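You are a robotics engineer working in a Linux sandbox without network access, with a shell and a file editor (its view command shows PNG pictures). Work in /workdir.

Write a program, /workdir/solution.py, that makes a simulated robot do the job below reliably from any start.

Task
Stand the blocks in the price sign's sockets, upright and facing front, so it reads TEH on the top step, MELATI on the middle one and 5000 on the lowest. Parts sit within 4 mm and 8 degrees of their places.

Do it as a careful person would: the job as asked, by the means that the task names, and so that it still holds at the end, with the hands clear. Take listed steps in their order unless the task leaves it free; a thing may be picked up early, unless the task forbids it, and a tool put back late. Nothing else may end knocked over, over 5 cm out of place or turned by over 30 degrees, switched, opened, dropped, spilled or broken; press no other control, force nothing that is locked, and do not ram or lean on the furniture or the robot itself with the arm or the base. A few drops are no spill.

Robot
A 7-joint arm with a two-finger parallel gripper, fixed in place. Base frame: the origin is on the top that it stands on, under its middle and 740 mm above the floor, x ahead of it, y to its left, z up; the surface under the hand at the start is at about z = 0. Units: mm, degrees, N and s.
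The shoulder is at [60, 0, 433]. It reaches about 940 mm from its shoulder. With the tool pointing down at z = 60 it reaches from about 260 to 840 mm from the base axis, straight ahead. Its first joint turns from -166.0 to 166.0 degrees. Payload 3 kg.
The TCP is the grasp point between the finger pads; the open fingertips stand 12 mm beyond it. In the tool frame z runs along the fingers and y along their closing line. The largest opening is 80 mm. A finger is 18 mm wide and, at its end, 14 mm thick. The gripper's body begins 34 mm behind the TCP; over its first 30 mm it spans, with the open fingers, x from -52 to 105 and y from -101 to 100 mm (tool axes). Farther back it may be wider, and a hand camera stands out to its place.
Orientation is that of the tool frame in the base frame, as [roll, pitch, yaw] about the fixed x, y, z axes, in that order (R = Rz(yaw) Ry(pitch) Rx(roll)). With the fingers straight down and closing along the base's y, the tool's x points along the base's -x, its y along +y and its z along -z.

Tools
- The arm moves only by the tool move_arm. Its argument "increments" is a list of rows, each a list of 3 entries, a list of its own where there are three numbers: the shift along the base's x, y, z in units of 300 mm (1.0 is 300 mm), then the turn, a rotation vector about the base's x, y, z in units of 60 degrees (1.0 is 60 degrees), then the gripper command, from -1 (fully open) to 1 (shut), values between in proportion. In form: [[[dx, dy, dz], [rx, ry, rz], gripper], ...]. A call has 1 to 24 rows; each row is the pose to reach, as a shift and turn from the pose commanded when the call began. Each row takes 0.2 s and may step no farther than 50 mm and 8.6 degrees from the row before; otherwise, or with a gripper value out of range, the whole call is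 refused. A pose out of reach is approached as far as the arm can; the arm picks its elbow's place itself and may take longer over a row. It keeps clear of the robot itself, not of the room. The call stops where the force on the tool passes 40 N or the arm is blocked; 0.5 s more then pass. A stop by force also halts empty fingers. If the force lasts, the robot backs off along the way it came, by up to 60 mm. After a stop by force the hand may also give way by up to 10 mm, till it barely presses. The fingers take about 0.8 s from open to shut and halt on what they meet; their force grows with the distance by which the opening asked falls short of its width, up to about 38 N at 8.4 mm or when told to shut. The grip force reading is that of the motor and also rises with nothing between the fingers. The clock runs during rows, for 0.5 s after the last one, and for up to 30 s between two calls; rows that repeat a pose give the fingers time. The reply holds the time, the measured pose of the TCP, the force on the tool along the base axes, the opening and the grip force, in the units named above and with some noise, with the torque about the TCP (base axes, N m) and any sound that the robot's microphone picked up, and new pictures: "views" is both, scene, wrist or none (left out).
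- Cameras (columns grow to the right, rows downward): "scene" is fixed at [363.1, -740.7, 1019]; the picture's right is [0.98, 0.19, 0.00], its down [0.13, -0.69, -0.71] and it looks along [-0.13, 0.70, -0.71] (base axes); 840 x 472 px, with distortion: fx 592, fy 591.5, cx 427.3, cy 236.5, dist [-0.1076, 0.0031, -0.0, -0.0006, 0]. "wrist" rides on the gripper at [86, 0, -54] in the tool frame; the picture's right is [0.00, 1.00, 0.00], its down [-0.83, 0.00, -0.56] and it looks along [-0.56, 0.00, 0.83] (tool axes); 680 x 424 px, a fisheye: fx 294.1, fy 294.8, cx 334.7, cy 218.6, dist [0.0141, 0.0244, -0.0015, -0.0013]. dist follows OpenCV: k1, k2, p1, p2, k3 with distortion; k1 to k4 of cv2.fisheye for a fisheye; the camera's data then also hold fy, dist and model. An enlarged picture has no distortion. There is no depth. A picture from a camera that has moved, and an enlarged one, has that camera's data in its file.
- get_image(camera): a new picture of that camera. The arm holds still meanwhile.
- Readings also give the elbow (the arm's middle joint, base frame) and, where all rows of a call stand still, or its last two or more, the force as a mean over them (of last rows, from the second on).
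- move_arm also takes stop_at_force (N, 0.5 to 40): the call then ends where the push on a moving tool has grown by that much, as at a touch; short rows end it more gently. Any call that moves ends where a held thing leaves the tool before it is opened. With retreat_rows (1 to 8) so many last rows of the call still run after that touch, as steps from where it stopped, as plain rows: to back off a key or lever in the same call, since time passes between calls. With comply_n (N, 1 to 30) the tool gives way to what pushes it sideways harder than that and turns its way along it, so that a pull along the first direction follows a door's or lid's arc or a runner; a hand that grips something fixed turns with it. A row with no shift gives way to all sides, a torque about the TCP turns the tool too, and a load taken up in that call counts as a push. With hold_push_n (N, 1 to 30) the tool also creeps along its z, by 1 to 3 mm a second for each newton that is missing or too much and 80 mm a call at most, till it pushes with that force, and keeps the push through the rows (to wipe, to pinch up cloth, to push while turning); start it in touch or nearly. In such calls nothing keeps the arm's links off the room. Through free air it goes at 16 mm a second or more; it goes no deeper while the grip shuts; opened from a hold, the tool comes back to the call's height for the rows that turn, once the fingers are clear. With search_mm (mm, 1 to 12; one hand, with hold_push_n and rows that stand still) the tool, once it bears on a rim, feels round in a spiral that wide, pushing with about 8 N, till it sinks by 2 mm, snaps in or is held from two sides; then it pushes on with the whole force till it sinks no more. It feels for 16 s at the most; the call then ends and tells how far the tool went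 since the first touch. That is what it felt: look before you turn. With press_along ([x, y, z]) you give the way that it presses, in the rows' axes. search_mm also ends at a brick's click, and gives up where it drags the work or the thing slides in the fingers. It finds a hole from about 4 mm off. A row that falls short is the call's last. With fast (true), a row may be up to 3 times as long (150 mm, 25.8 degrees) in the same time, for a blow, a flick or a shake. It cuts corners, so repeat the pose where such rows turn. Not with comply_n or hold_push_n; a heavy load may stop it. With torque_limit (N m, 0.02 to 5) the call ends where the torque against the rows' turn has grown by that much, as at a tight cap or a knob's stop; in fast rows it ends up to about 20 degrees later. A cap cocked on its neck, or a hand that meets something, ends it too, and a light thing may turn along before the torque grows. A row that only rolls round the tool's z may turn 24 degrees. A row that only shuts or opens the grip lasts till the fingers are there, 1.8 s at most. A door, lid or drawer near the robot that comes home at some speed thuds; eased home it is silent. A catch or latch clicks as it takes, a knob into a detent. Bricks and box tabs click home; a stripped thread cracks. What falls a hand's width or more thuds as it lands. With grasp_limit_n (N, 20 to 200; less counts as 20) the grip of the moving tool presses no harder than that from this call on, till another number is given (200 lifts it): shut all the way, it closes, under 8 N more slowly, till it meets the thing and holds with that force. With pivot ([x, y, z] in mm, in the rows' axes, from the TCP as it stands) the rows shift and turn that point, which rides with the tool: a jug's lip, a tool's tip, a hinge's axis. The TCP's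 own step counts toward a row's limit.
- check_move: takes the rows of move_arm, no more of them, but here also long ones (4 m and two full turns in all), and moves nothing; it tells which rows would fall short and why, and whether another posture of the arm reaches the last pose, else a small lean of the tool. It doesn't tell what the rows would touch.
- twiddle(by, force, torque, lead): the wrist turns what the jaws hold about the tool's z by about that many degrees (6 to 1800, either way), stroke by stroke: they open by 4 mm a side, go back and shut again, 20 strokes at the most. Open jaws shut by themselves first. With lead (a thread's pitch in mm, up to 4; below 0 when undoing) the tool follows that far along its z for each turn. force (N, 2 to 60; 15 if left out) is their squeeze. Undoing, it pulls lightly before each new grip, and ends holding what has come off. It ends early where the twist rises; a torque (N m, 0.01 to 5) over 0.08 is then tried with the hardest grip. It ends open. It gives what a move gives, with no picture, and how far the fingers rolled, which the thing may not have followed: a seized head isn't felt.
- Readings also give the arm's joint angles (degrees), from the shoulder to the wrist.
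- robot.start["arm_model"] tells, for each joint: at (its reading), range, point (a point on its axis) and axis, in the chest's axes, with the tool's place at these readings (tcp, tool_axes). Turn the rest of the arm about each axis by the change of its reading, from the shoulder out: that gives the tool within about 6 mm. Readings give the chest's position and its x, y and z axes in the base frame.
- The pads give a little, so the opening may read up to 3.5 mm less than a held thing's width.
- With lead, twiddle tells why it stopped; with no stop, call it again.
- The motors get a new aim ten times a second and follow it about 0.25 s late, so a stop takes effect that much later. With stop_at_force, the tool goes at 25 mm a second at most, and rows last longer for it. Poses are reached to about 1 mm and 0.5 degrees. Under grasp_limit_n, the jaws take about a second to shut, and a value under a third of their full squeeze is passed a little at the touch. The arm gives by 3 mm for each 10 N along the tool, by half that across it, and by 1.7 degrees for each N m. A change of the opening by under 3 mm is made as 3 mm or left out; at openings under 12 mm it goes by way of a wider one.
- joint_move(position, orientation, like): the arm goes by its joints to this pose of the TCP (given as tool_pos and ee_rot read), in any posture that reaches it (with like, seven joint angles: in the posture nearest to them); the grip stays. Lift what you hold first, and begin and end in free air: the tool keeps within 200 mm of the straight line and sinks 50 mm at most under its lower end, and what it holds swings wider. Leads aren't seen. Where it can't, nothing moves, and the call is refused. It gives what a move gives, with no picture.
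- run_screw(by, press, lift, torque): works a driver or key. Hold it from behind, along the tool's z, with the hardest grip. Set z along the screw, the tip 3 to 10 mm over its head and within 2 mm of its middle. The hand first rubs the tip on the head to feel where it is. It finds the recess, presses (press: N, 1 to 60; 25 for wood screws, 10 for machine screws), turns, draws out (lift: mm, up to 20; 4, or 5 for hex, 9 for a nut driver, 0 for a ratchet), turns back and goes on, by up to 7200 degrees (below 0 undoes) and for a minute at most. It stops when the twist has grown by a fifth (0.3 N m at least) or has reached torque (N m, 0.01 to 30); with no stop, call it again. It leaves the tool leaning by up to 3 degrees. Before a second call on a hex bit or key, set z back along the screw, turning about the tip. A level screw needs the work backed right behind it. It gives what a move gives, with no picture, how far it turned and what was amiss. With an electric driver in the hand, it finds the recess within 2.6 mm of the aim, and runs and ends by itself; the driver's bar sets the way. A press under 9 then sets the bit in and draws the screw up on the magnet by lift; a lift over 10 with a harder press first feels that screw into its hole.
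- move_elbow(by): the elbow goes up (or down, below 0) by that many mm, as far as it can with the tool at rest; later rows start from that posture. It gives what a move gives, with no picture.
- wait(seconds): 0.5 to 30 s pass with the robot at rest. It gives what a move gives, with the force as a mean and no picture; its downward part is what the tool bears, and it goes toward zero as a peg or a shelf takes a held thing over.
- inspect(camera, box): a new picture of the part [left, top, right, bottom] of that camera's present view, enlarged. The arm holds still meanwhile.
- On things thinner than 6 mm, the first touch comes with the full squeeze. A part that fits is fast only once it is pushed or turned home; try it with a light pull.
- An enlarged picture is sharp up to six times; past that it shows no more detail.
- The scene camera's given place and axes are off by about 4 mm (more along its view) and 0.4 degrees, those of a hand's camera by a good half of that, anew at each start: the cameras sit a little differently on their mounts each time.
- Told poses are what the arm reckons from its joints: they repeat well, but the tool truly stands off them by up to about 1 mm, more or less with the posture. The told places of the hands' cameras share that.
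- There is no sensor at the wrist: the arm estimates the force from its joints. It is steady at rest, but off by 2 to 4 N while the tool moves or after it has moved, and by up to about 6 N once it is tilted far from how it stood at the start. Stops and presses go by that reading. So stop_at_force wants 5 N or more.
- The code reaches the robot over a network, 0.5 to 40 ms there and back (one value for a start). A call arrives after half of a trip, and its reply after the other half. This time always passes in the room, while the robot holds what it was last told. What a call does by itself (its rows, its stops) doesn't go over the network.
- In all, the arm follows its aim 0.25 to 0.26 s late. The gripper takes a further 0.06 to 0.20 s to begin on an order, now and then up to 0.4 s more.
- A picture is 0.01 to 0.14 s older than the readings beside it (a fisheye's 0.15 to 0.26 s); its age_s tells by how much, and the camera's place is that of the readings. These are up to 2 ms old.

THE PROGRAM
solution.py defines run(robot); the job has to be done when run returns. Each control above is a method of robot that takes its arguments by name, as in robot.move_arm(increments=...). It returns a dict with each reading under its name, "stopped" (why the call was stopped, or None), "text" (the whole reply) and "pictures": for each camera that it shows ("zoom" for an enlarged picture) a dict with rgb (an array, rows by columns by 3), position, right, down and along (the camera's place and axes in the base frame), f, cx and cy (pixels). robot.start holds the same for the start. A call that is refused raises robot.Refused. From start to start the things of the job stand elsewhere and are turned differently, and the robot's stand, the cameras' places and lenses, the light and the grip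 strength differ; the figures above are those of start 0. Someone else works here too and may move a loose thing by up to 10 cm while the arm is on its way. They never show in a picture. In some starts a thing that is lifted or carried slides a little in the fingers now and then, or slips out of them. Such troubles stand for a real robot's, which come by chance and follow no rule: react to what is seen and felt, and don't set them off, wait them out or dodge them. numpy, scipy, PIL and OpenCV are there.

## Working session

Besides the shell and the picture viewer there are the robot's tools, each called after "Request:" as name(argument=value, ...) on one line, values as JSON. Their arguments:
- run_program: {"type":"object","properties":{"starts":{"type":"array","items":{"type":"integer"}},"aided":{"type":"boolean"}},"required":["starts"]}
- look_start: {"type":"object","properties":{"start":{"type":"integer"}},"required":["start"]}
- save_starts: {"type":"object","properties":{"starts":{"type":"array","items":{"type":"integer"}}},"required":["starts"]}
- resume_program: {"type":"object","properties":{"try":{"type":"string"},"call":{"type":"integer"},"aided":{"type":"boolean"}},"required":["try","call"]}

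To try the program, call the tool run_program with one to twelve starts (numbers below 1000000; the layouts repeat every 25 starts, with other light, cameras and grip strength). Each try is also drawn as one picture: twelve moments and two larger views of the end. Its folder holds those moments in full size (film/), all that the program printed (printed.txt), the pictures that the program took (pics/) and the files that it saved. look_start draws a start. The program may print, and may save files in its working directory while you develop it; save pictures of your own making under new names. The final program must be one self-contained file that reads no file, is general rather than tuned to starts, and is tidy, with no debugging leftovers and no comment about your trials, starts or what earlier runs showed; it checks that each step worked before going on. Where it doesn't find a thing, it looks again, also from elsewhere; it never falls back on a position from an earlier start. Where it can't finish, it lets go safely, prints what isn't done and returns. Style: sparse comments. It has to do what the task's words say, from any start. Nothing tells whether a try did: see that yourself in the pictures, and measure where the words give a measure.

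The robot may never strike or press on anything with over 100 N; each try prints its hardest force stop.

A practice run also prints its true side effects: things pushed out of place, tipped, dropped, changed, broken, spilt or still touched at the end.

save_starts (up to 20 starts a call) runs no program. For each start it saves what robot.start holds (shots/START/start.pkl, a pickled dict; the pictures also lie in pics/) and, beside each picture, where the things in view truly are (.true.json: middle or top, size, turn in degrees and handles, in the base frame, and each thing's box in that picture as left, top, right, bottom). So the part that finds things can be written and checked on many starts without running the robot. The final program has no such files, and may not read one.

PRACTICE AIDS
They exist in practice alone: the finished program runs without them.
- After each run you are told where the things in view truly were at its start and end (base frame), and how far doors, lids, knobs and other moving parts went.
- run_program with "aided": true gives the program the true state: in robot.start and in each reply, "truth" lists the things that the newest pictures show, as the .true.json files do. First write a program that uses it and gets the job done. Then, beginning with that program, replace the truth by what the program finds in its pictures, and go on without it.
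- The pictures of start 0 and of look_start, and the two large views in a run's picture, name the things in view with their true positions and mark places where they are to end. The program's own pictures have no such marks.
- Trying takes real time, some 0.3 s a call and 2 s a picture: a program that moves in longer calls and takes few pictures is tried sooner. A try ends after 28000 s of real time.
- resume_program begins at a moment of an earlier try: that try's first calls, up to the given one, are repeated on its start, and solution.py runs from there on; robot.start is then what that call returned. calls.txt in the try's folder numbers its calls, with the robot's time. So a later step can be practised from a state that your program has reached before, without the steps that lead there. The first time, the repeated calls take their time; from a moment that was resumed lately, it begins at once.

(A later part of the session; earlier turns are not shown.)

```bash
cd /workdir; cat parts/a_geometry.py parts/b_kinematics.py parts/c_vision.py
```

```text
"""Sets the letter and number blocks into the sockets of the stepped price sign."""
import functools
import itertools

import cv2
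import numpy as np
from scipy.sparse.csgraph import dijkstra
from scipy.spatial.transform import Rotation

# Frames of blocks and stand: x in reading direction, y to the back, z up. Units: mm, degrees.
ROWS = ("5000", "MELATI", "TEH")  # lowest step first: the palm overhangs the steps above
BLOCK = np.array([15.0, 8.0, 27.0])  # half sizes
SOCKET_DEPTH = 12.0
SOCKET_PITCH = 38.0
STEP_LENGTH, STEP_DEPTH, STEP_TOPS = 250.0, 50.0, (26.0, 58.0, 90.0)
TRAY, TRAY_FLOOR, TRAY_RIM = np.array([120.0, 82.5]), 4.0, 13.0
SOCKETS = [(glyph, row, np.array([(i - (len(word) - 1) / 2) * SOCKET_PITCH,
                                  STEP_DEPTH * row - 58.0, STEP_TOPS[row]]))
           for row, word in enumerate(ROWS) for i, glyph in enumerate(word)]
UP = np.array([0.0, 0.0, 1.0])
CORNERS = np.array(list(itertools.product((-1.0, 1.0), repeat=3)))


class Trouble(Exception):
    """A step didn't work; look again and try anew."""


# ---------------------------------------------------------------- geometry

def rot(axis, degrees):
    angle = np.radians(np.asarray(degrees, float))
    i, j = (axis + 1) % 3, (axis + 2) % 3
    R = np.zeros(angle.shape + (3, 3))
    R[..., axis, axis] = 1
    R[..., i, i] = R[..., j, j] = np.cos(angle)
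    R[..., j, i] = np.sin(angle)
    R[..., i, j] = -np.sin(angle)
    return R


def frame(R=np.eye(3), p=(0, 0, 0)):
    R, p = np.asarray(R, float), np.asarray(p, float)
    T = np.zeros(np.broadcast_shapes(R.shape[:-2], p.shape[:-1]) + (4, 4))
    T[..., :3, :3], T[..., :3, 3], T[..., 3, 3] = R, p, 1
    return T


def inv(T):
    return np.linalg.inv(T)


def apply(T, points):
    return points @ np.swapaxes(T[..., :3, :3], -1, -2) + T[..., None, :3, 3]


def unit(v):
    return v / np.maximum(np.linalg.norm(v, axis=-1, keepdims=True), 1e-9)


def shifted(T, by):
    return frame(T[..., :3, :3], T[..., :3, 3] + by)


def nudged(T, change):
    """T shifted by change[:3] and turned about its own origin by the rotation vector change[3:]."""
    turn = Rotation.from_rotvec(change[..., 3:], degrees=True).as_matrix()
    return frame(turn @ T[..., :3, :3], T[..., :3, 3] + change[..., :3])


def difference(A, B):
    """The change that nudges B to A."""
    turn = Rotation.from_matrix(A[:3, :3] @ B[:3, :3].T).as_rotvec(degrees=True)
    return np.r_[A[:3, 3] - B[:3, 3], turn]


def distance(A, B):
    return np.linalg.norm(A[..., :3, 3] - B[..., :3, 3], axis=-1)


def angle_between(a, b):
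    return np.degrees(np.arccos(np.clip((unit(a) * unit(b)).sum(-1), -1, 1)))


def heading(v):
    return np.degrees(np.arctan2(v[1], v[0]))


def pointing_down(yaw, tilt=0.0, lean=0.0):
    return rot(2, yaw) @ rot(1, 180.0 + np.asarray(tilt)) @ rot(0, lean)


def box(low, high, T=np.eye(4)):
    low, high = np.array(low, float), np.array(high, float)
    return T @ frame(p=(low + high) / 2), np.abs(high - low) / 2


def stack(boxes):
    return (np.array([T for T, _ in boxes]).reshape(-1, 4, 4),
            np.array([half for _, half in boxes]).reshape(-1, 3))


def point_gap(points, T, half):
    local = np.einsum("...ij,...i->...j", T[..., :3, :3], points - T[..., :3, 3])
    over = np.abs(local) - half
    return np.linalg.norm(np.maximum(over, 0), axis=-1) + np.minimum(over.max(-1), 0)


def box_gap(TA, half_a, TB, half_b):
    """Gap between pairs of boxes along their best separating axis."""
    A, B = TA[:, :3, :3].transpose(0, 2, 1), TB[:, :3, :3].transpose(0, 2, 1)
    axes = np.concatenate([A, B, np.cross(A[:, :, None], B[:, None]).reshape(-1, 9, 3)], 1)
    length = np.linalg.norm(axes, axis=-1)
    gap = (np.abs(axes @ (TA[:, :3, 3] - TB[:, :3, 3])[..., None])
           - np.abs(axes @ TA[:, :3, :3]) @ half_a[..., None]
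           - np.abs(axes @ TB[:, :3, :3]) @ half_b[..., None])[..., 0]
    return np.where(length > 0.05, gap / np.maximum(length, 0.05), -np.inf).max(1)


def stand_boxes(T):
    return [box([-STEP_LENGTH / 2, STEP_DEPTH * (row - 1.5), 0],
                [STEP_LENGTH / 2, STEP_DEPTH * (row - 0.5), STEP_TOPS[row]], T) for row in range(3)]


def seat(stand, socket):
    """Pose of a block that stands in this socket."""
    return stand @ frame(p=SOCKETS[socket][2] + (BLOCK[2] - SOCKET_DEPTH) * UP)


# ---------------------------------------------------------------- the robot's body

SHOULDER = np.array([60.0, 0.0, 433.0])
UPPER_ARM = np.array([82.5, 0.0, 316.0])
FOREARM = np.array([-82.5, 0.0, 384.0])
WRIST_TO_TCP = np.array([-88.0, 0.0, 207.0])
JOINT_RANGE = np.array([[-160, 160], [-95, 95], [-160, 160], [42, 171], [-160, 160], [-29, 125], [-204, 114]])
SMOOTH_STEP = np.array([40, 25, 40, 25, 25, 25, 10])
PLATE = box([-204, -136, 0], [144, 216, 100])
POLE = box([-210, 130, 100], [-126, 214, 1500])
TRUNK = box([-60, -90, 100], [150, 90, 500])
TABLE = box([-2000, -2000, -100], [2000, 2000, 0])
BODY_RADII = np.array([32, 68, 62, 60, 60, 60, 60, 60, 60])
ARM_RADII = np.array([62, 62, 62, 60, 50, 35, 35, 50, 50, 48, 45])
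OPEN = 80.0


def hand_boxes(opening):
    boxes = []
    for side in (1, -1):
        inner = side * opening / 2
        boxes += [box([-9, inner, -12], [9, inner + side * 14, 12]),
                  box([-11, inner + side * 2, -34], [11, inner + side * 27, -12])]
    return boxes + [box([-23, -101, -60], [23, 101, -34]), box([-32, -103, -112], [32, 103, -60]),
                    box([-52, -17, -82], [-28, 17, -45]), box([30, -7, -100], [90, 7, -68]),
                    box([-12, -13, -23], [12, 13, 0], frame(rot(1, -34), [86, 0, -54])),
                    box([-55, -104, -150], [55, 104, -112])]


def forward(q):
    """Tool pose, and the centres of balls that cover the trunk and the outer arm."""
    R1 = rot(2, q[..., 0])
    R3 = R1 @ rot(1, q[..., 1]) @ rot(2, q[..., 2])
    R5 = R3 @ rot(1, q[..., 3]) @ rot(2, q[..., 4])
    R6 = R5 @ rot(1, q[..., 5])
    elbow = SHOULDER + R3 @ UPPER_ARM
    wrist = elbow + R3 @ rot(1, q[..., 3]) @ FOREARM
    body = np.stack([SHOULDER + R @ np.array(v, float) for R, v in (
        (rot(2, 0 * q[..., 0]), [50, 0, -248]), (R1, [0, 0, -290]), (R1, [0, 0, -215]), (R1, [0, 0, -140]),
        (R1, [0, -40, -70]), (R1, [0, -65, 0]), (R1, [0, 65, 0]), (R3, [0, 0, 100]), (R3, [0, 0, 190]))], -2)
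    arm = np.stack([origin + R @ np.array(v, float) for origin, R, v in (
        (elbow, R3, [0, 55, 0]), (elbow, R3, [0, -55, 0]), (wrist, R5, [0, 0, -300]), (wrist, R5, [0, 0, -220]),
        (wrist, R5, [0, 45, -160]), (wrist, R5, [0, 80, -110]), (wrist, R5, [0, 90, -60]), (wrist, R5, [0, 75, 0]),
        (wrist, R5, [0, 0, 0]), (wrist, R6, [-88, 0, -35]), (wrist, R6, [-88, 0, 40]))], -2)
    return frame(R6 @ rot(2, q[..., 6]), wrist + R6 @ WRIST_TO_TCP), body, arm


def postures(T):
    """Joint angles that reach T, for a sweep of the last joint."""
    q7 = np.arange(JOINT_RANGE[6, 0], JOINT_RANGE[6, 1], 3.0)
    R6 = T[:3, :3] @ rot(2, -q7)
    reach = T[:3, 3] - R6 @ WRIST_TO_TCP - SHOULDER
    reach6 = np.einsum("nij,ni->nj", R6, reach)
    a, b = np.linalg.norm(UPPER_ARM), np.linalg.norm(FOREARM)
    straight = angle_between(UPPER_ARM, FOREARM)
    with np.errstate(invalid="ignore"):
        q4 = straight + np.degrees(np.arccos(((reach ** 2).sum(1) - a * a - b * b) / (2 * a * b)))
        reach4 = rot(1, -q4) @ UPPER_ARM + FOREARM
        spread = np.arccos(reach4[:, 2] / np.hypot(reach6[:, 0], reach6[:, 2]))
    found = []
    for wrist, shoulder in itertools.product((1, -1), repeat=2):
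        q6 = (np.degrees(wrist * spread - np.arctan2(reach6[:, 0], reach6[:, 2])) + 180) % 360 - 180
        reach5 = np.einsum("nij,nj->ni", rot(1, q6), reach6)
        q5 = (heading(reach4.T) - heading(reach5.T) + 180) % 360 - 180
        R3 = shoulder * R6 @ rot(1, -q6) @ rot(2, -q5) @ rot(1, -q4)
        q2 = shoulder * np.degrees(np.arccos(np.clip(shoulder * R3[:, 2, 2], -1, 1)))
        found.append(np.c_[heading(R3[:, :2, 2].T), q2, heading([-R3[:, 2, 0], R3[:, 2, 1]]), q4, q5, q6, q7])
    q = np.vstack(found)
    return q[((q >= JOINT_RANGE[:, 0]) & (q <= JOINT_RANGE[:, 1])).all(1)]


def awkwardness(q):
    room = np.minimum(q - JOINT_RANGE[:, 0], JOINT_RANGE[:, 1] - q)
    return (3 * np.maximum(10 - room, 0).sum(-1) + 0.3 * np.abs(q[..., 2]) + 0.3 * np.abs(q[..., 4])
            + np.maximum(-q[..., 1] - 20, 0))


class Space:
    """Obstacles as boxes, and ways among them for the hand with what it holds."""

    FAR = 30.0

    def __init__(self, obstacles, opening, held=None):
        self.obstacles = stack(obstacles)
        self.hand = stack(hand_boxes(opening) + ([] if held is None else [(held, BLOCK)]))

    def hand_gap(self, T):
        parts, halves = T[:, None] @ self.hand[0], self.hand[1]
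        rough = point_gap(parts[:, :, None, :3, 3], *self.obstacles) - np.linalg.norm(halves, axis=1)[:, None]
        i, j, k = np.nonzero(rough < self.FAR)
        gap = np.full(len(T), self.FAR)
        np.minimum.at(gap, i, box_gap(parts[i, j], halves[j], self.obstacles[0][k], self.obstacles[1][k]))
        return gap

    def arm_gap(self, q):
        T, body, arm = forward(q)
        room = point_gap(arm[:, :, None], *self.obstacles).min(2) - ARM_RADII - 10
        hand = point_gap(body[:, :, None], (T[:, None] @ self.hand[0])[:, None], self.hand[1]).min(2) - BODY_RADII
        own = np.linalg.norm(body[:, :, None] - arm[:, None, 4:], axis=-1) - BODY_RADII[:, None] - ARM_RADII[4:]
        return np.minimum.reduce([room.min(1), hand.min(1) - 25, own.min((1, 2)) - 22, arm[:, 0, 2] - 380])

    def posture(self, poses, near):
        """Cost and joint angles at the first pose from which the arm gets smoothly through the others."""
        q = cost = None
        for T in poses[::-1]:
            later, later_cost, q = q, cost, postures(T)
            gap = self.arm_gap(q)
            q, gap = q[gap > 3], gap[gap > 3]
            if not len(q):
                return np.inf, None
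            cost = awkwardness(q) + 2 * np.maximum(25 - gap, 0)
            if later is not None:
                step = np.abs(q[:, None] - later)
                onward = np.where((step < SMOOTH_STEP).all(-1), later_cost + 2 * step[..., 6], np.inf)
                cost = np.maximum(cost, onward.min(1))
        cost += 0.25 * np.linalg.norm(q - near, axis=1)
        return cost.min(), q[cost.argmin()] if np.isfinite(cost.min()) else None

    def hop_is_clear(self, a, b, margin):
        q = np.linspace(a, b, int(np.abs(b - a).max() / 2.5) + 3)
        T = forward(q)[0]
        p = T[:, :3, 3]
        astray = np.linalg.norm(p - np.linspace(p[0], p[-1], len(p)), axis=1).max()
        if astray > 150 or p[:, 2].min() < min(p[0, 2], p[-1, 2]) - 35:
            return False
        if angle_between(T[:, :3, 2], -UP).max() > angle_between(T[[0, -1], :3, 2], -UP).max() + 25:
            return False
        gap = np.minimum(self.hand_gap(T), self.arm_gap(q))
        need = np.minimum(gap[0] - 4 + 0.1 * distance(T, T[0]), gap[-1] - 4 + 0.1 * distance(T, T[-1]))
        return bool((gap >= np.minimum(need, margin)).all())

    def route(self, a, b, margin):
        """Postures to go through from a to b, found lazily in a graph of raised postures."""
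        if self.hop_is_clear(a, b, margin):
            return [b]
        nodes = [a, b]
        for share, rise, radius in itertools.product((0, 0.25, 0.5, 0.75, 1), (25, 70, 150), (0, 340, 420)):
            q = a + share * (b - a)
            T = forward(q)[0]
            radial = (T[:3, 3] - SHOULDER) * [1, 1, 0]
            level = np.interp(share, [0, 1], forward(np.array([a, b]))[0][:, 2, 3])
            T = shifted(T, (level + rise - T[2, 3]) * UP + (radius > 0) * (radius * unit(radial) - radial))
            options = postures(T)
            gap = np.minimum(self.arm_gap(options), self.hand_gap(T[None]))
            cost = np.where(gap > 12, np.linalg.norm(options - q, axis=1) + 5 * np.maximum(20 - gap, 0), np.inf)
            if np.isfinite(cost).any():
                nodes.append(options[cost.argmin()])
        nodes = np.array(nodes)
        length = np.linalg.norm(nodes[:, None] - nodes, axis=-1) + 20
        checked = set()
        while True:
            way = [1]
            before = dijkstra(length, indices=0, return_predecessors=True)[1]
            while way[0] > 0:
                way.insert(0, before[way[0]])
            if way[0] < 0:
                return None
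            for i, j in zip(way, way[1:]):
                if (i, j) not in checked and not self.hop_is_clear(nodes[i], nodes[j], margin):
                    length[i, j] = 0
                    break
                checked.add((i, j))
            else:
                return list(nodes[way[1:]])


# ---------------------------------------------------------------- pictures

# Materials by log(R/G) and log(B/G), counted from the table's own values, and their spread.
MATERIALS = {"table": (0.0, 0.0, 0.06), "white": (-0.09, 0.12, 0.07), "yellow": (0.1, -0.85, 0.2),
             "stand": (0.19, -0.13, 0.07), "teal": (-0.78, 0.19, 0.15), "blue": (-0.46, 0.52, 0.13),
             "cloth": (-0.58, -0.11, 0.1)}
TABLE_TINT = np.array([0.12, -0.2])
GRADES = 32  # per spread, in the bytes that tell how far a pixel is off a material


def chroma(rgb):
    smooth = cv2.GaussianBlur(rgb.astype(np.float32), (0, 0), 0.9) + 4
    return np.log(smooth[..., [0, 2]] / smooth[..., 1:2])


def table_tint(picture):
    """The most common tint near that of light wood: it gives the camera's colour cast."""
    tints = chroma(picture["rgb"])[::3, ::3].reshape(-1, 2)
    tint = TABLE_TINT
    for radius in (0.13, 0.1, 0.07, 0.05, 0.05):
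        near = np.linalg.norm(tints - tint, axis=1) < radius
        tint = np.median(tints[near], axis=0) if near.any() else tint
    return tint


def told_pose(picture):
    axes = np.array([picture["right"], picture["down"], picture["along"]]).T
    return frame(Rotation.from_matrix(axes).as_matrix(), picture["position"])


def disc(radius):
    return cv2.getStructuringElement(cv2.MORPH_ELLIPSE, (2 * int(radius) + 1,) * 2)


def largest_patch(mask):
    count, labels, stats, _ = cv2.connectedComponentsWithStats(mask.astype(np.uint8))
    return labels == (1 + stats[1:, cv2.CC_STAT_AREA].argmax() if count > 1 else -1)


def sample(image, pixels):
    return cv2.remap(image.astype(np.float32), pixels.astype(np.float32), None, cv2.INTER_LINEAR,
                     borderMode=cv2.BORDER_REPLICATE)


def hidden(points, eye, boxes, margin=0.0):
    """Whether one of the boxes stands between each point and the eye."""
    blocked = np.zeros(points.shape[:-1], bool)
    for T, half in boxes:
        start = (eye - T[:3, 3]) @ T[:3, :3]
        way = (points - eye) @ T[:3, :3] + 1e-9
        a, b = (-half - margin - start) / way, (half + margin - start) / way
        blocked |= np.maximum(np.minimum(a, b).max(-1), 0) < np.minimum(np.maximum(a, b).min(-1), 1)
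    return blocked


class View:
    """A picture of the hand camera, with its geometry and the material of each pixel."""

    def __init__(self, picture, reseat, tint, hand):
        self.told, self.pose = told_pose(picture), told_pose(picture) @ reseat
        self.f = np.array([picture["f"], picture.get("fy", picture["f"])])
        self.centre = np.array([picture["cx"], picture["cy"]])
        self.lens = np.r_[picture["dist"][::-1], 1] if picture.get("model") == "fisheye" else None
        self.rgb = picture["rgb"]
        self.shade = np.log(cv2.GaussianBlur(self.rgb.sum(-1, dtype=np.float32), (0, 0), 0.7) + 30).astype(np.float16)
        tints = chroma(self.rgb) - tint
        self.offness = {name: cv2.convertScaleAbs(np.hypot(tints[..., 0] - a, tints[..., 1] - b), alpha=GRADES / spread)
                        for name, (a, b, spread) in MATERIALS.items()}
        self.best = np.min(list(self.offness.values()), axis=0).clip(0, int(2.5 * GRADES))
        grid = np.meshgrid(*[np.linspace(1, size - 2, size // 3) for size in self.rgb.shape[1::-1]])
        self.sights = (self.rays(np.dstack(grid)) @ self.pose[:3, :3]).astype(np.float32)
        self.valid = (cv2.erode(self.rgb.max(-1), disc(2)) > 8) & ~self.cover(hand, 2)

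    @property
    def eye(self):
        return self.pose[:3, 3]

    def project(self, points):
        p = (points - self.eye) @ self.pose[:3, :3]
        if self.lens is None:
            return p[..., :2] / np.maximum(p[..., 2:], 1.0) * self.f + self.centre
        radius = np.hypot(p[..., :1], p[..., 1:2]) + 1e-9
        angle = np.minimum(np.arctan2(radius, p[..., 2:]), 1.45)
        return p[..., :2] * (angle * np.polyval(self.lens, angle ** 2) / radius) * self.f + self.centre

    def rays(self, pixels):
        p = (pixels - self.centre) / self.f
        if self.lens is not None:
            angles = np.linspace(0, 1.45, 300)
            radius = np.linalg.norm(p, axis=-1, keepdims=True)
            p = unit(p) * np.tan(np.interp(radius, angles * np.polyval(self.lens, angles ** 2), angles))
        return unit(np.concatenate([p, np.ones_like(p[..., :1])], -1) @ self.pose[:3, :3].T)

    def at_height(self, pixels, z):
        rays = self.rays(pixels)
        return self.eye + rays * ((z - self.eye[2]) / np.minimum(rays[..., 2], -0.05))[..., None]

    def locate(self, points):
        """Index of the pixel in which each point shows, and whether that pixel counts."""
        pixels = np.rint(self.project(points)).astype(int)
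        inside = np.clip(pixels, 0, np.array(self.valid.shape[::-1]) - 1)
        index = inside[..., 1], inside[..., 0]
        return index, self.valid[index] & (inside == pixels).all(-1)

    def shows(self, points, mask=None):
        index, counts = self.locate(points)
        return counts if mask is None else counts & mask[index]

    def mask(self, material):
        return (self.offness[material] <= self.best) & self.valid

    def probe(self, points, material):
        """For each point: whether it shows, how like this material it is there, and how bright."""
        index, counts = self.locate(points)
        best, offness = self.best[index] / GRADES, self.offness[material][index] / GRADES
        return counts, np.exp((best ** 2 - np.maximum(offness, best) ** 2) / 4), self.shade[index].astype(float)

    def cover(self, boxes, margin):
        """Mask of the pixels that these boxes take up."""
        covered = hidden(self.eye + 2000 * self.sights @ self.pose[:3, :3].T, self.eye, boxes, margin)
        return cv2.resize(covered.astype(np.uint8), self.rgb.shape[1::-1]) > 0


# ---------------------------------------------------------------- fitting shapes to pictures

class Shape:
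    """Points along the convex edges of a prism, with the normals of the two faces that meet there."""

    def __init__(self, profile, length, spacing, rounding, solids, gloss=0.0):
        self.rounding, self.solids = rounding, solids
        self.gloss = gloss  # a face seen at a lower cosine than this mirrors its surroundings
        corners = np.array([[0, y, z] for y, z in profile], float)
        sides = np.roll(corners, -1, 0) - corners
        x = np.array([1.0, 0, 0])
        normals = unit(np.cross(sides, x))
        edges = [(corner + end * length / 2 * x, side, normal, end * x)
                 for corner, side, normal in zip(corners, sides, normals) for end in (-1, 1)]
        edges += [(corner - length / 2 * x, length * x, before, normal)
                  for corner, before, normal in zip(corners, np.roll(normals, 1, 0), normals)
                  if np.cross(before, normal)[0] > 0]
        samples = []
        for start, way, first, second in edges:
            count = 3 * max(1, round(np.linalg.norm(way) / spacing / 3))
            samples += [(start + (i + 0.7) / (count + 0.4) * way, unit(way), first, second) for i in range(count)]
        self.samples = np.array(samples).transpose(1, 0, 2)

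    def outline(self, T, eye, coarse=False):
        """Edge points, their outward directions across the line of sight, how many faces show at each,
        and whether one of these may have lost its colour."""
        points, tangents, first, second = self.samples[:, 1::3] if coarse else self.samples
        rays = unit(apply(inv(T), eye[None]) - points)
        cosines = np.array([(rays * first).sum(-1), (rays * second).sum(-1)])
        faces, glossy = (cosines > 0.03).sum(0), ((cosines > 0.03) & (cosines < self.gloss)).any(0)
        bulge = first + second
        across = unit(np.cross(tangents, rays))
        across *= np.sign((across * bulge).sum(-1, keepdims=True) + 1e-9)
        points = points + self.rounding * (np.where(faces[..., None] == 1, across, unit(bulge)) - bulge)
        return apply(T, points), across @ np.swapaxes(T[..., :3, :3], -1, -2), faces, glossy


def slab(low, high, spacing, rounding, gloss=0.0):
    profile = [(low[1], low[2]), (high[1], low[2]), (high[1], high[2]), (low[1], high[2])]
    return Shape(profile, high[0] - low[0], spacing, rounding, [box(low, high)], gloss)


STAIRS = [(-1.5 * STEP_DEPTH, 0), (1.5 * STEP_DEPTH, 0)] + [
    (STEP_DEPTH * (row - back), STEP_TOPS[row]) for row in (2, 1, 0) for back in (0.5, 1.5)]
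STAND_SHAPE = Shape(STAIRS, STEP_LENGTH, 8, 0, stand_boxes(np.eye(4)))
TRAY_SHAPE = slab([*-TRAY, TRAY_RIM - 3], [*TRAY, TRAY_RIM - 1], 8, 0)
BLOCK_SHAPE = slab(-BLOCK, BLOCK, 3, 0.6)
CLOSE_SHAPE = slab(-BLOCK, BLOCK, 3, 0.6, gloss=0.55)  # a block that is known to be there, seen from close by


def edge_offsets(view, shape, T, material, others, reach):
    """How far the picture's edges lie from those of the model: points, directions, offsets, weights."""
    points, across, faces, glossy = shape.outline(T, view.eye)
    keep = (faces > 0) & view.shows(points) & ~hidden(points, view.eye, others, 0.7)
    keep &= ~hidden(points, view.eye, [(T @ part, half) for part, half in shape.solids], -1.0)
    points, across, faces, glossy = points[keep], across[keep], faces[keep], glossy[keep]
    pixel = np.linalg.norm(points - view.eye, axis=1) / view.f[0]
    if not keep.any():
        return points, across, pixel, pixel
    step = np.maximum(reach, 2 * pixel) / 14
    ticks = np.arange(-20, 21)
    track = view.project(points[:, None] + (step[:, None] * ticks)[..., None] * across[:, None])
    colour = np.log(sample(view.rgb, track) + 12)
    slope = np.linalg.norm(colour[:, 8:-4] - colour[:, 4:-8], axis=-1)
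    likeness = np.exp(-(sample(view.offness[material], track) / GRADES) ** 2 / 8)
    inner, outer = likeness[:, :-12], likeness[:, 12:]
    gate = np.where(faces[:, None] == 1, inner * np.clip(0.15 + 2.5 * (inner - outer), 0, 1), 0.5 * inner * outer)
    peaks = (slope >= np.roll(slope, 1, 1)) & (slope >= np.roll(slope, -1, 1))
    peaks[:, [0, -1]] = False
    merit = peaks * np.maximum(gate, 0.4 * glossy[:, None]) * np.sqrt(slope) * np.exp(-(ticks[6:-6] / 14) ** 2)
    i, k = np.arange(len(points)), np.clip(merit.argmax(1), 1, 27)
    before, at, after = slope[i, k - 1], slope[i, k], slope[i, k + 1]
    offset = (k - 14 + np.clip(0.5 * (after - before) / (2 * at - before - after + 1e-6), -1, 1)) * step
    return points, across, offset, np.minimum(merit[i, k] / 0.2, 1) ** 2 / (0.3 + pixel ** 2)


def fit(views, shape, T, material, others, spread, reaches=(4, 3, 2, 1.5, 1.2), mount=np.zeros(6)):
    """Moves T till the model's edges lie on those in the pictures. spread is how far it may move
    along and about its own axes; mount is the same for the camera's seat on the hand."""
    start, reseated = T, np.eye(4)
    prior = 1 / np.maximum(np.r_[spread, mount], 1e-4) ** 2
    for reach in reaches:
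        rows, offsets, weights = [], [], []
        for view in views:
            points, across, offset, weight = edge_offsets(view, shape, T, material, others, reach)
            rows.append(np.hstack([sign * part @ F[:3, :3] for sign, F in ((1, T), (-1, view.pose))
                                   for part in (across, np.radians(np.cross(points - F[:3, 3], across)))]))
            offsets.append(offset)
            weights.append(weight)
        J, offset, weight = np.vstack(rows), np.concatenate(offsets), np.concatenate(weights) / 4
        moved = np.r_[difference(inv(start) @ T, np.eye(4)), difference(reseated, np.eye(4))]
        change = np.zeros(12)
        for scale in (1, 0.5, 0.3, 0.25):
            w = weight / (1 + ((offset - J @ change) / (scale * reach)) ** 2) ** 2
            change = np.linalg.solve((J.T * w) @ J + np.diag(prior), (J.T * w) @ offset - prior * moved)
        T = T @ nudged(np.eye(4), change[:6])
        if mount.any():
            reseated = reseated @ nudged(np.eye(4), change[6:])
            for view in views:
                view.pose = view.pose @ nudged(np.eye(4), change[6:])
    return T


def evidence(views, shape, T, material, others, width):
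    """How much of the shape's outline at T shows in the pictures, from 0 to 1, across each of its three axes."""
    found = sought = 1e-6
    for view in views:
        points, across, faces, glossy = shape.outline(T, view.eye, coarse=T.ndim > 2)
        span = np.linalg.norm(points[..., :1, :] - view.eye, axis=-1, keepdims=True)
        reach = np.maximum(width, 1.3 * span / view.f[0]) * across
        counts, (inner, outer), shades = view.probe(np.array([points - reach, points + reach]), material)
        weight = counts.all(0) * np.array([0, 1, 0.4])[faces] * ~hidden(points, view.eye, others)
        weight = weight[..., None] * (across @ T[..., :3, :3]) ** 2 * np.minimum(view.f[0] / span, 2)
        step = np.abs(shades[0] - shades[1])
        rim = np.minimum(np.maximum(inner - outer, 0) + 2 * step, 1)
        crease = outer * np.minimum(0.4 + 5 * step, 1)
        contrast = np.minimum(np.abs(inner - outer) + 4 * step, 0.9)
        shown = np.maximum(inner * np.where(faces == 1, rim, crease), glossy * contrast)
        found += (weight * shown[..., None]).sum(-2)
        sought += weight.sum(-2)
    doubt = 0.02 * points.shape[-2]
    overall = found.sum(-1, keepdims=True) / (sought.sum(-1, keepdims=True) + doubt)
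    return (found + doubt * overall) / (sought + doubt)


def anneal(score, poses, spread, width, rounds=6, count=300):
    """Random search about the best of these poses, with shrinking steps along their own axes."""
    random = np.random.default_rng(0)
    for scale in np.geomspace(1, 0.25, rounds):
        best = poses[np.argsort(-score(poses, width * scale))[:count // 15]]
        steps = random.normal(size=(count, 6)) * spread * scale * random.uniform(0.2, 1, (count, 1))
        poses = np.concatenate([best, best[random.integers(len(best), size=count)] @ nudged(np.eye(4), steps)])
    return poses[score(poses, width * scale).argmax()]


# ---------------------------------------------------------------- reading glyphs

GLYPH_MIDDLE = 7.0
STROKES = {"T": [[-9, 11, 9, 11], [0, 11, 0, -11]], "L": [[-7, 11, -7, -11, 8, -11]], "I": [[0, 11, 0, -11]],
           "E": [[8, 10, -7, 10, -7, -10, 8, -10], [-7, 0, 6, 0]], "A": [[-8, -9, 0, 9, 8, -9], [-5, -4, 5, -4]],
           "H": [[-7, 9, -7, -9], [7, 9, 7, -9], [-7, 0, 7, 0]], "M": [[-8, -8, -8, 8, -6, 8, 0, -8, 6, 8, 8, 8, 8, -8]],
           "5": [[6, 11, -5, 11, -6, 1, -2, 3, 3, 3, 7, -1, 7, -7, 3, -11, -3, -11, -7, -7]],
           "0": [[-2, 11, 2, 11, 6, 7, 7, 0, 6, -7, 2, -11, -2, -11, -6, -7, -7, 0, -6, 7, -2, 11]]}
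FLIPS = frame(np.array([np.eye(3), rot(1, 180), rot(2, 180), rot(0, 180)]))


def material_of(glyph):
    return "yellow" if glyph.isdigit() else "white"


def template(glyph):
    image = np.zeros((57, 49), np.float32)
    for stroke in STROKES[glyph]:
        cv2.polylines(image, [np.reshape(stroke, (-1, 2)).astype(np.int32) * [2, -2] + [24, 28]], False, 1.0, 7)
    return cv2.GaussianBlur(image, (0, 0), 1.5)


def front_points(T):
    x, z = np.meshgrid(np.linspace(-14, 14, 57), GLYPH_MIDDLE + np.linspace(17, -17, 69))
    return apply(T, np.stack([x, np.full_like(x, -BLOCK[1]), z], -1))


def front_detail(view, T, others):
    """Pixels per mm in which the front of a block at T shows; 0 where it is hidden or turned away."""
    way, probes = view.eye - T[:3, 3], front_points(T)[6:-6:4, 6:-6:4]
    shown = view.shows(probes) & ~hidden(probes, view.eye, others)
    facing = -unit(way) @ T[:3, 1]
    return facing * view.f[0] / np.linalg.norm(way) if facing > 0.3 and shown.mean() > 0.9 else 0


def read_front(view, T, material, others):
    """Match and glyph on the front of a block at T: 0 for a blank face, -1 where it doesn't show well."""
    if front_detail(view, T, others) < 0.5:
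        return -1, None
    ink = -np.log(sample(view.rgb, view.project(front_points(T)))[..., 1] + 10)
    if ink[6:-6, 6:-6].std() < 0.1:
        return 0, None
    return max((cv2.matchTemplate(ink, template(glyph), cv2.TM_CCOEFF_NORMED).max(), glyph)
               for glyph in STROKES if material_of(glyph) == material)
```

```bash
cd /workdir; cat parts/d_scene.py parts/e_arm.py
```

```text
# ---------------------------------------------------------------- the things on the table

CELL = 5.0
GRID = np.stack(np.meshgrid(np.arange(-600, 1200, CELL), np.arange(-1000, 1100, CELL), [0.0]), -1)[:, :, 0]
STANCES = np.array([np.eye(3), rot(0, 90), rot(1, 90)])
SURE_OF_BLOCK, SURE_OF_STAND = 0.55, 0.35  # least evidence across any axis


def plan_view(views, materials, z):
    """Of the pictures that show each cell of the level z, the share with one of these materials there."""
    seen = sum(view.shows(GRID + z * UP) for view in views)
    hits = sum(view.shows(GRID + z * UP, np.any([view.mask(name) for name in materials], 0)) for view in views)
    return hits / np.maximum(seen, 1)


def main_patch(cells, radius):
    return largest_patch(cv2.morphologyEx(cells.astype(np.uint8), cv2.MORPH_OPEN, disc(radius / CELL)))


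def footprint(cells):
    """Frame, with x along the long side, and half sizes of the least rectangle round these cells."""
    centre, size, yaw = cv2.minAreaRect(GRID[cells][:, :2].astype(np.float32))
    return frame(rot(2, yaw + 90 * (size[1] > size[0])), [*centre, 0]), np.sort(size)[::-1] / 2


def tray_boxes(T):
    x, y = TRAY
    return ([box([-x, -y, 0], [x, y, TRAY_FLOOR], T)]
            + [box([-x, side * y, 0], [x, side * (y - 4), TRAY_RIM], T) for side in (-1, 1)]
            + [box([side * x, -y, 0], [side * (x - 4), y, TRAY_RIM], T) for side in (-1, 1)]
            + [box([8 - x, rail - 4, 0], [x - 8, rail + 4, 12], T) for rail in (-54.5, -30.5, 30.5, 54.5)])


def settle(views, shape, T, material):
    """The better fit of a large thing's two ways round."""
    fits = [fit(views, shape, T @ frame(rot(2, turn)), material, [], [25, 25, 0, 0, 0, 10], (14, 9, 6, 4, 3))
            for turn in (0, 180)]
    return max(fits, key=lambda pose: evidence(views, shape, pose, material, [], 4).mean())


def gap_to(T, boxes):
    """Least gap between a block at T and these boxes."""
    others, halves = stack(boxes)
    return box_gap(others, halves, np.broadcast_to(T, others.shape), np.broadcast_to(BLOCK, halves.shape)).min()


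class Block:
    def __init__(self, pose, material):
        self.pose, self.material = pose, material
        self.glyph, self.match = None, 0.76
        self.backed = False  # its blank back has been seen: the pose is right, but maybe upside down

    def fronts(self):
        """The poses that it may have as long as its glyph isn't known, upside down ones aside."""
        return [self.pose] if self.backed else [self.pose, self.pose @ FLIPS[2]]

    def read(self, view, others):
        readings = [(*read_front(view, T, self.material, others), T) for T in self.pose @ FLIPS]
        match, glyph, T = max(readings, key=lambda reading: reading[0])
        if match > self.match:
            self.match, self.glyph, self.pose = match, glyph, T
        elif match == 0 and not self.glyph:
            self.pose, self.backed = T @ FLIPS[2], True


class Scene:
    """What lies where on the table, from pictures of the whole of it."""

    def __init__(self, views):
        table = main_patch(plan_view(views, ["table", "stand", "teal", "blue"], 0) > 0.5, 25)
        if not table.any():
            raise Trouble("the table isn't in sight")
        self.table = cv2.convexHull(GRID[table][:, :2].astype(np.float32))[:, 0]
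        self.on_table = self.inside(GRID) > 0
        T, half = footprint(table)
        far = -np.sign(inv(T)[1, 3])
        wall = box([-1500, far * half[1], 0], [1500, far * 1500, 1500], T)
        self.room, self.clutter, self.blocks = [PLATE, POLE, TABLE, wall], [], []
        self.bare = plan_view(views, ["table"], 0) > 0.5
        self.stand = self.find(views, STAND_SHAPE, "stand")
        if self.stand is None:
            raise Trouble("the stand isn't in sight")
        self.trays = []

    def patch(self, views, material, z):
        cells = (plan_view(views, [material], z) >= 0.5) & self.on_table
        return main_patch(cv2.morphologyEx(cells.astype(np.uint8), cv2.MORPH_CLOSE, disc(3)), 20)

    def find(self, views, shape, material):
        """Pose of a large thing that stands on the table, or None."""
        cells = self.patch(views, material, 10)
        if not cells.any():
            return None
        random = np.random.default_rng(0)
        places = np.median(GRID[cells], axis=0) + random.normal(size=(900, 3)) * [22, 22, 0]
        rough = anneal(lambda T, width: evidence(views, shape, T, material, [], width).mean(-1),
                       frame(rot(2, random.uniform(0, 360, 900)), places), np.array([12, 12, 0, 0, 0, 6]), 14)
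        return settle(views, shape, rough, material)

    def add_trays(self, views):
        self.trays = [T for name in ("teal", "blue") for T in [self.find(views, TRAY_SHAPE, name)] if T is not None]

    def add_clutter(self, views):
        cells = self.patch(views, "cloth", 25)
        if cells.any():
            T, half = footprint(cells)
            self.clutter = [box([*-half, 0], [*half, 70], T), box([*-0.75 * half, 70], [*0.75 * half, 140], T)]

    def inside(self, points):
        """How far these points lie within the table's outline."""
        normals = unit(np.roll(self.table, -1, 0) - self.table)[:, ::-1] * [-1, 1]
        return functools.reduce(np.minimum, ((points[..., :2] - p) @ n for p, n in zip(self.table, normals)))

    def solids(self, without=None):
        return stand_boxes(self.stand) + [(block.pose, BLOCK) for block in self.blocks if block is not without]

    def obstacles(self, without=None):
        return self.room + self.clutter + [part for T in self.trays for part in tray_boxes(T)] + self.solids(without)

    def blinds(self, without=None):
        """What hides a block's edges, or would be taken for them."""
        return self.solids(without) + [box([*-TRAY, 0], [*TRAY, TRAY_RIM], T) for T in self.trays]

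    def ground(self, points):
        """Height of what would bear a block at these points."""
        height = np.zeros(points.shape[:-1])
        for T, half in [tray_boxes(T)[0] for T in self.trays] + stand_boxes(self.stand) + [PLATE]:
            over = (np.abs((points - T[:3, 3]) @ T[:3, :2]) < half[:2]).all(-1)
            height[over] = round(T[2, 3] + half[2])
        return height

    def socket_of(self, block):
        """The socket in which this block stands as the sign needs it, or None."""
        for k, (glyph, _, _) in enumerate(SOCKETS):
            off = difference(block.pose, seat(self.stand, k))
            if block.glyph == glyph and np.hypot(*off[:2]) < 5 and abs(off[2]) < 3 and np.linalg.norm(off[3:]) < 7:
                return k
        return None

    def check_stand(self, view, others, whole):
        """Checks that the stand is still there; a picture of the whole of it also corrects its pose."""
        others = others + [(block.pose, BLOCK) for block in self.blocks]
        T = fit([view], STAND_SHAPE, self.stand, "stand", others, [3, 3, 0, 0, 0, 1.5])
        if evidence([view], STAND_SHAPE, T, "stand", others, 2)[:2].min() < (0.45 if whole else 0.2):
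            raise Trouble("the stand is no longer where it was")
        if whole:
            for block in self.blocks:
                if self.ground(block.pose[None, :3, 3])[0] in STEP_TOPS:
                    block.pose = T @ inv(self.stand) @ block.pose
            self.stand = T

    def strays(self, view):
        """Patches in a block's colour that no known block explains, widest first: pixel and material."""
        table = view.mask("table")
        bright = view.shade > (np.median(view.shade[table]) - 0.25 if table.any() else 0)
        free = ~view.cover([(block.pose, BLOCK) for block in self.blocks] + [POLE, TRUNK], 2.5)
        found = []
        for material, mask in (("white", view.mask("white") & bright), ("yellow", view.mask("yellow"))):
            depth = cv2.distanceTransform(np.pad(mask & free, 1).astype(np.uint8), cv2.DIST_L2, 5)[1:-1, 1:-1]
            pixels = np.argwhere((depth >= 2) & (depth == cv2.dilate(depth, disc(4))))[:, ::-1]
            span = np.linalg.norm(view.at_height(pixels, 30) - view.eye, axis=1)
            widths = 2 * depth[pixels[:, 1], pixels[:, 0]] * span / view.f[0]
            keep = (widths > 9) & (widths < 60) & (self.inside(view.at_height(pixels, 0)) > 25)
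            found += [(width, pixel, material) for width, pixel in zip(widths[keep], pixels[keep])]
        return [stray[1:] for stray in sorted(found, key=lambda stray: -stray[0])]

    def at_rest(self, T, eye):
        """The pose near T, on the line of sight, in which a block lies level or stands in a socket."""
        axis = np.abs(T[2, :3]).argmax()
        lean = np.cross(T[:3, axis] * np.sign(T[2, axis]), UP)
        ground = self.ground(T[None, :3, 3])[0]
        rise = ground + BLOCK[axis] - T[2, 3]
        if axis == 2 and ground in STEP_TOPS and rise > SOCKET_DEPTH / 3:
            rise -= SOCKET_DEPTH
        sight = eye - T[:3, 3]
        return nudged(T, np.r_[sight * rise / sight[2], np.degrees(lean)])

    def refit(self, block, views, shape=BLOCK_SHAPE):
        """Fits a block to these pictures, and tells whether it is there."""
        model = block.material, self.blinds(block)
        T = fit(views, shape, block.pose, *model, [4] * 6)
        level = self.at_rest(T, views[0].eye)
        if distance(level, T) < 25 and np.linalg.norm(difference(level, T)[3:]) < 14:
            upward = np.abs(level[2, :3]).round()
            level = fit(views, shape, level, *model, np.r_[4 - 4 * upward, 4 * upward])
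            scores = [evidence(views, shape, pose, *model, 0.9).mean() for pose in (level, T)]
            T = level if scores[0] > scores[1] - 0.08 else T
        there = evidence(views, shape, T, *model, 1.4).min() > SURE_OF_BLOCK
        if there:
            block.pose = T
        return there

    def search(self, views, pixel, material):
        """The likeliest pose for a block that shows at this pixel of the first picture."""
        random, count, view = np.random.default_rng(len(self.blocks)), 1500, views[0]
        tilts = Rotation.from_rotvec(random.normal(size=(count, 3)) * (random.random((count, 1)) < 0.25) * 0.4)
        R = tilts.as_matrix() @ rot(2, random.uniform(0, 180, count)) @ STANCES[random.integers(3, size=count)]
        half_height = np.abs(R[:, 2]) @ BLOCK
        ground = self.ground(view.at_height(pixel, random.uniform(0, 130, count))) + random.choice([0, 0, 0, 8], count)
        places = view.at_height(pixel, ground + half_height * random.uniform(0.8, 2, count))
        places = np.c_[places[:, :2] + random.normal(size=(count, 2)) * 5, ground + half_height]
        others = [part for part in self.solids() if point_gap(places, *part).min() < 40]

        def score(T, width):
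            corners = apply(T, CORNERS * (BLOCK - 2))
            clearance = (corners[..., 2] - self.ground(corners)).min(-1)
            astray = np.linalg.norm(np.cross(T[:, :3, 3] - view.eye, view.rays(pixel)), axis=-1) > 30
            unlikely = 0.005 * np.clip(np.abs(clearance - 6) - 5, 0, 20) + astray
            return evidence(views, BLOCK_SHAPE, T, material, others, width).mean(-1) - unlikely

        return anneal(score, frame(R, places), np.array([3, 3, 3, 6, 6, 6]), 5)

    def add_blocks(self, view, earlier):
        """Finds the blocks that this picture shows and that aren't read yet."""
        unread = [block for block in self.blocks
                  if not block.glyph and view.shows(apply(block.pose, CORNERS * BLOCK)).all()]
        doubtful = [block for block in unread if not block.backed]
        self.blocks = [block for block in self.blocks if block not in doubtful]
        for k, (glyph, _, _) in enumerate(SOCKETS):
            T, material = seat(self.stand, k), material_of(glyph)
            top = apply(T, BLOCK * [[0, 0, 1]])
            if view.shows(top, view.mask(material))[0]:
                self.admit(Block(T, material), [view] + sharpest(earlier, top))
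        tried = []
        while len(tried) < 16:
            strays = [(pixel, material) for pixel, material in self.strays(view)
                      if all(angle_between(view.rays(pixel), ray) > 2 for ray in tried)]
            if not strays:
                break
            pixel, material = strays[0]
            tried.append(view.rays(pixel))
            views = [view] + sharpest(earlier, view.at_height(pixel[None], 40))
            self.admit(Block(self.search(views, pixel, material), material), views)
        for block in unread:
            (self.refit if block.backed else self.admit)(block, [view] + sharpest(earlier, block.pose[None, :3, 3]))

    def admit(self, block, views):
        sunk_stand = stand_boxes(shifted(self.stand, -SOCKET_DEPTH * UP))
        others = [(other.pose, BLOCK) for other in self.blocks] + sunk_stand + [TABLE]
        if gap_to(block.pose, others) > -7 and self.refit(block, views) and gap_to(block.pose, others) > -3.5:
            self.blocks.append(block)


def sharpest(views, point):
    """The three pictures that show this point best."""
    showing = [view for view in views if view.shows(point)[0]]
    return sorted(showing, key=lambda view: np.linalg.norm(point - view.eye) / view.f[0])[:3]


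# ---------------------------------------------------------------- moving, gripping and looking

LEVEL = 155.0  # the hand travels above this, clear of anything that may stand or be put on the table
EVERYTHING = box([-2000, -2000, 0], [2000, 2000, LEVEL - 15])
TOUCH = 9.0


def closing_axis(in_hand):
    return np.abs(in_hand[1, :3]).argmax()


def squared(in_hand):
    """The pose that a block takes between shut jaws."""
    face = in_hand[:3, closing_axis(in_hand)]
    turn = np.degrees(np.cross(face * np.sign(face[1]), [0, 1, 0]))
    return nudged(in_hand, np.r_[0, -in_hand[1, 3], 0, turn])


class Arm:
    def __init__(self, robot):
        self.robot, self.state = robot, robot.start
        self.aim, self.opening = self.pose, OPEN
        self.held = self.in_hand = self.as_picked = self.perch = None
        picture = robot.start["pictures"]["wrist"]
        self.camera, self.reseat, self.tint = inv(self.pose) @ told_pose(picture), np.eye(4), table_tint(picture)

    @property
    def pose(self):
        return frame(Rotation.from_euler("xyz", self.state["ee_rot"], degrees=True).as_matrix(), self.state["tool_pos"])

    @property
    def joints(self):
        return np.array(self.state["joint angles"])

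    def space(self, obstacles):
        return Space(obstacles, self.state["grip_width"], self.in_hand if self.held else None)

    def boxes(self):
        """Fingers, palm and what they hold."""
        parts = hand_boxes(self.state["grip_width"])[:5] + ([(self.in_hand, BLOCK)] if self.held else [])
        return [(self.pose @ T, half) for T, half in parts]

    def grips(self, in_hand):
        return abs(self.state["grip_width"] + 0.5 - 2 * BLOCK[closing_axis(in_hand)]) < 3.5

    def took(self, reply, aim):
        """Takes in the reply to a move, and tells whether the hand got where it should."""
        self.state = reply
        arrived = not reply["stopped"] and (np.abs(difference(self.pose, aim)) < 7).all()
        self.aim = aim if arrived else self.pose
        if self.held and not self.grips(self.in_hand):
            self.held = None
            raise Trouble("the block has slipped out of the fingers")
        return arrived

    def rows(self, change, shares, **options):
        increments = [[(change[:3] * share / 300).tolist(), (change[3:] * share / 60).tolist(), 1 - self.opening / 40]
                      for share in shares]
        return self.took(self.robot.move_arm(increments=increments, **options), nudged(self.aim, change))

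    def line(self, T, step=25.0, **options):
        change = difference(T, self.aim)
        count = int(min(max(np.linalg.norm(change[:3]) / step, np.linalg.norm(change[3:]) / 6) + 1, 24))
        return self.rows(change, np.arange(1, count + 1) / count, **options)

    def glide(self, T):
        """Goes straight through free air."""
        if not self.line(T):
            raise Trouble("the hand was held back")
        if distance(self.pose, T) > 2:
            self.aim = self.pose

    def feel_for_hole(self):
        self.rows(np.zeros(6), [0, 0], hold_push_n=8, search_mm=4, press_along=[0, 0, -1])
        self.aim = self.pose

    def grip(self, opening):
        if opening != self.opening:
            self.opening, self.held = opening, None
            self.rows(np.zeros(6), [0])

    def hop(self, q, splits=3):
        T, halfway = forward(q)[0], (self.joints + q) / 2
        try:
            reply = self.robot.joint_move(position=T[:3, 3].tolist(), like=q.tolist(), orientation=Rotation.from_matrix(
                T[:3, :3]).as_euler("xyz", degrees=True).tolist())
        except self.robot.Refused:
            if not splits:
                raise Trouble("the arm refuses the way") from None
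            self.hop(halfway, splits - 1)
            return self.hop(q, splits - 1)
        if not self.took(reply, T):
            raise Trouble("the arm was stopped on its way")

    def travel(self, q, room):
        space = self.space(room + [EVERYTHING])
        way = space.route(self.joints, q, 18) or space.route(self.joints, q, 8)
        if way is None:
            raise Trouble("there is no clear way")
        for posture in way:
            self.hop(posture)

    def descend(self, T, force=TOUCH, step=25.0):
        """Feels its way down to T, and remembers the way back."""
        if self.perch is None:
            self.perch = self.aim
        return self.line(T, step, stop_at_force=force)

    def rise(self, way=UP):
        """Goes back up to the level of travel."""
        if self.perch is not None:
            self.glide(shifted(self.aim, way * max(self.perch[2, 3] - self.aim[2, 3], 0) / way[2]))
            self.perch = None

    def look(self, between_fingers=False):
        self.rows(np.zeros(6), [0], views="wrist")
        masked = self.boxes()[4:5] if between_fingers else self.boxes()
        return View(self.state["pictures"]["wrist"], self.reseat, self.tint, masked)

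    def zoom(self, view, points):
        """An enlarged part of the view just taken, round these points."""
        pixels, size = view.project(points), np.array(view.rgb.shape[1::-1])
        half = np.clip(np.ptp(pixels, axis=0) / 2 + 10, 60, size / 2)
        middle = np.clip((pixels.min(0) + pixels.max(0)) / 2, half, size - half)
        reply = self.robot.inspect(camera="wrist", box=np.r_[middle - half, middle + half].astype(int).tolist())
        return View(reply["pictures"]["zoom"], self.reseat, self.tint, self.boxes())

    def track_held(self, view, others):
        """Measures how the held block lies in the fingers; tells whether that is about as it was."""
        before = self.in_hand
        self.in_hand = inv(self.pose) @ find_held(view, self.pose @ self.as_picked, self.pose @ before,
                                                  closing_axis(before), self.held.material, others)
        return (np.abs(difference(self.in_hand, before)) < 3).all()


def find_held(view, picked, last_seen, axis, material, others):
    """Pose of a block between the jaws, where it may slide and turn; a change has to show clearly."""
    closing = np.eye(3)[axis]
    slide, turn = np.r_[1 - closing, 0, 0, 0], np.r_[0, 0, 0, closing]

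    def score(T, width=0.6):
        swing = angle_between(T[..., :3, axis - 1], picked[:3, axis - 1])
        return (evidence([view], CLOSE_SHAPE, T, material, others, width).mean(-1)
                - 0.006 * distance(T, picked) - 0.003 * swing)

    best = max((fit([view], CLOSE_SHAPE, T, material, others, [1.5, 1.5, 1.5, 0, 0, 0], (3, 2, 1.5, 1.2))
                for T in (picked, last_seen)), key=score)
    centred = shifted(picked, picked[:3, axis] * ((best - picked)[:3, 3] @ picked[:3, axis]))
    steps = np.random.default_rng(0).normal(size=(3000, 6)) * (7 * slide + 12 * turn)
    moved = anneal(score, centred @ nudged(np.eye(4), steps), 1.5 * slide + 3 * turn, 1.8)
    moved = fit([view], CLOSE_SHAPE, moved, material, others, 1.5 * slide + 3 * turn, (1.5, 1.2, 1.2))
    if score(moved) > max(score(best) + 0.12, 0.45):
        best = moved
    shifts = apply(best, CORNERS * BLOCK) - apply(picked, CORNERS * BLOCK)
    return best if (np.abs(shifts) > [1.8, 1.8, 3.8]).any() else picked
```

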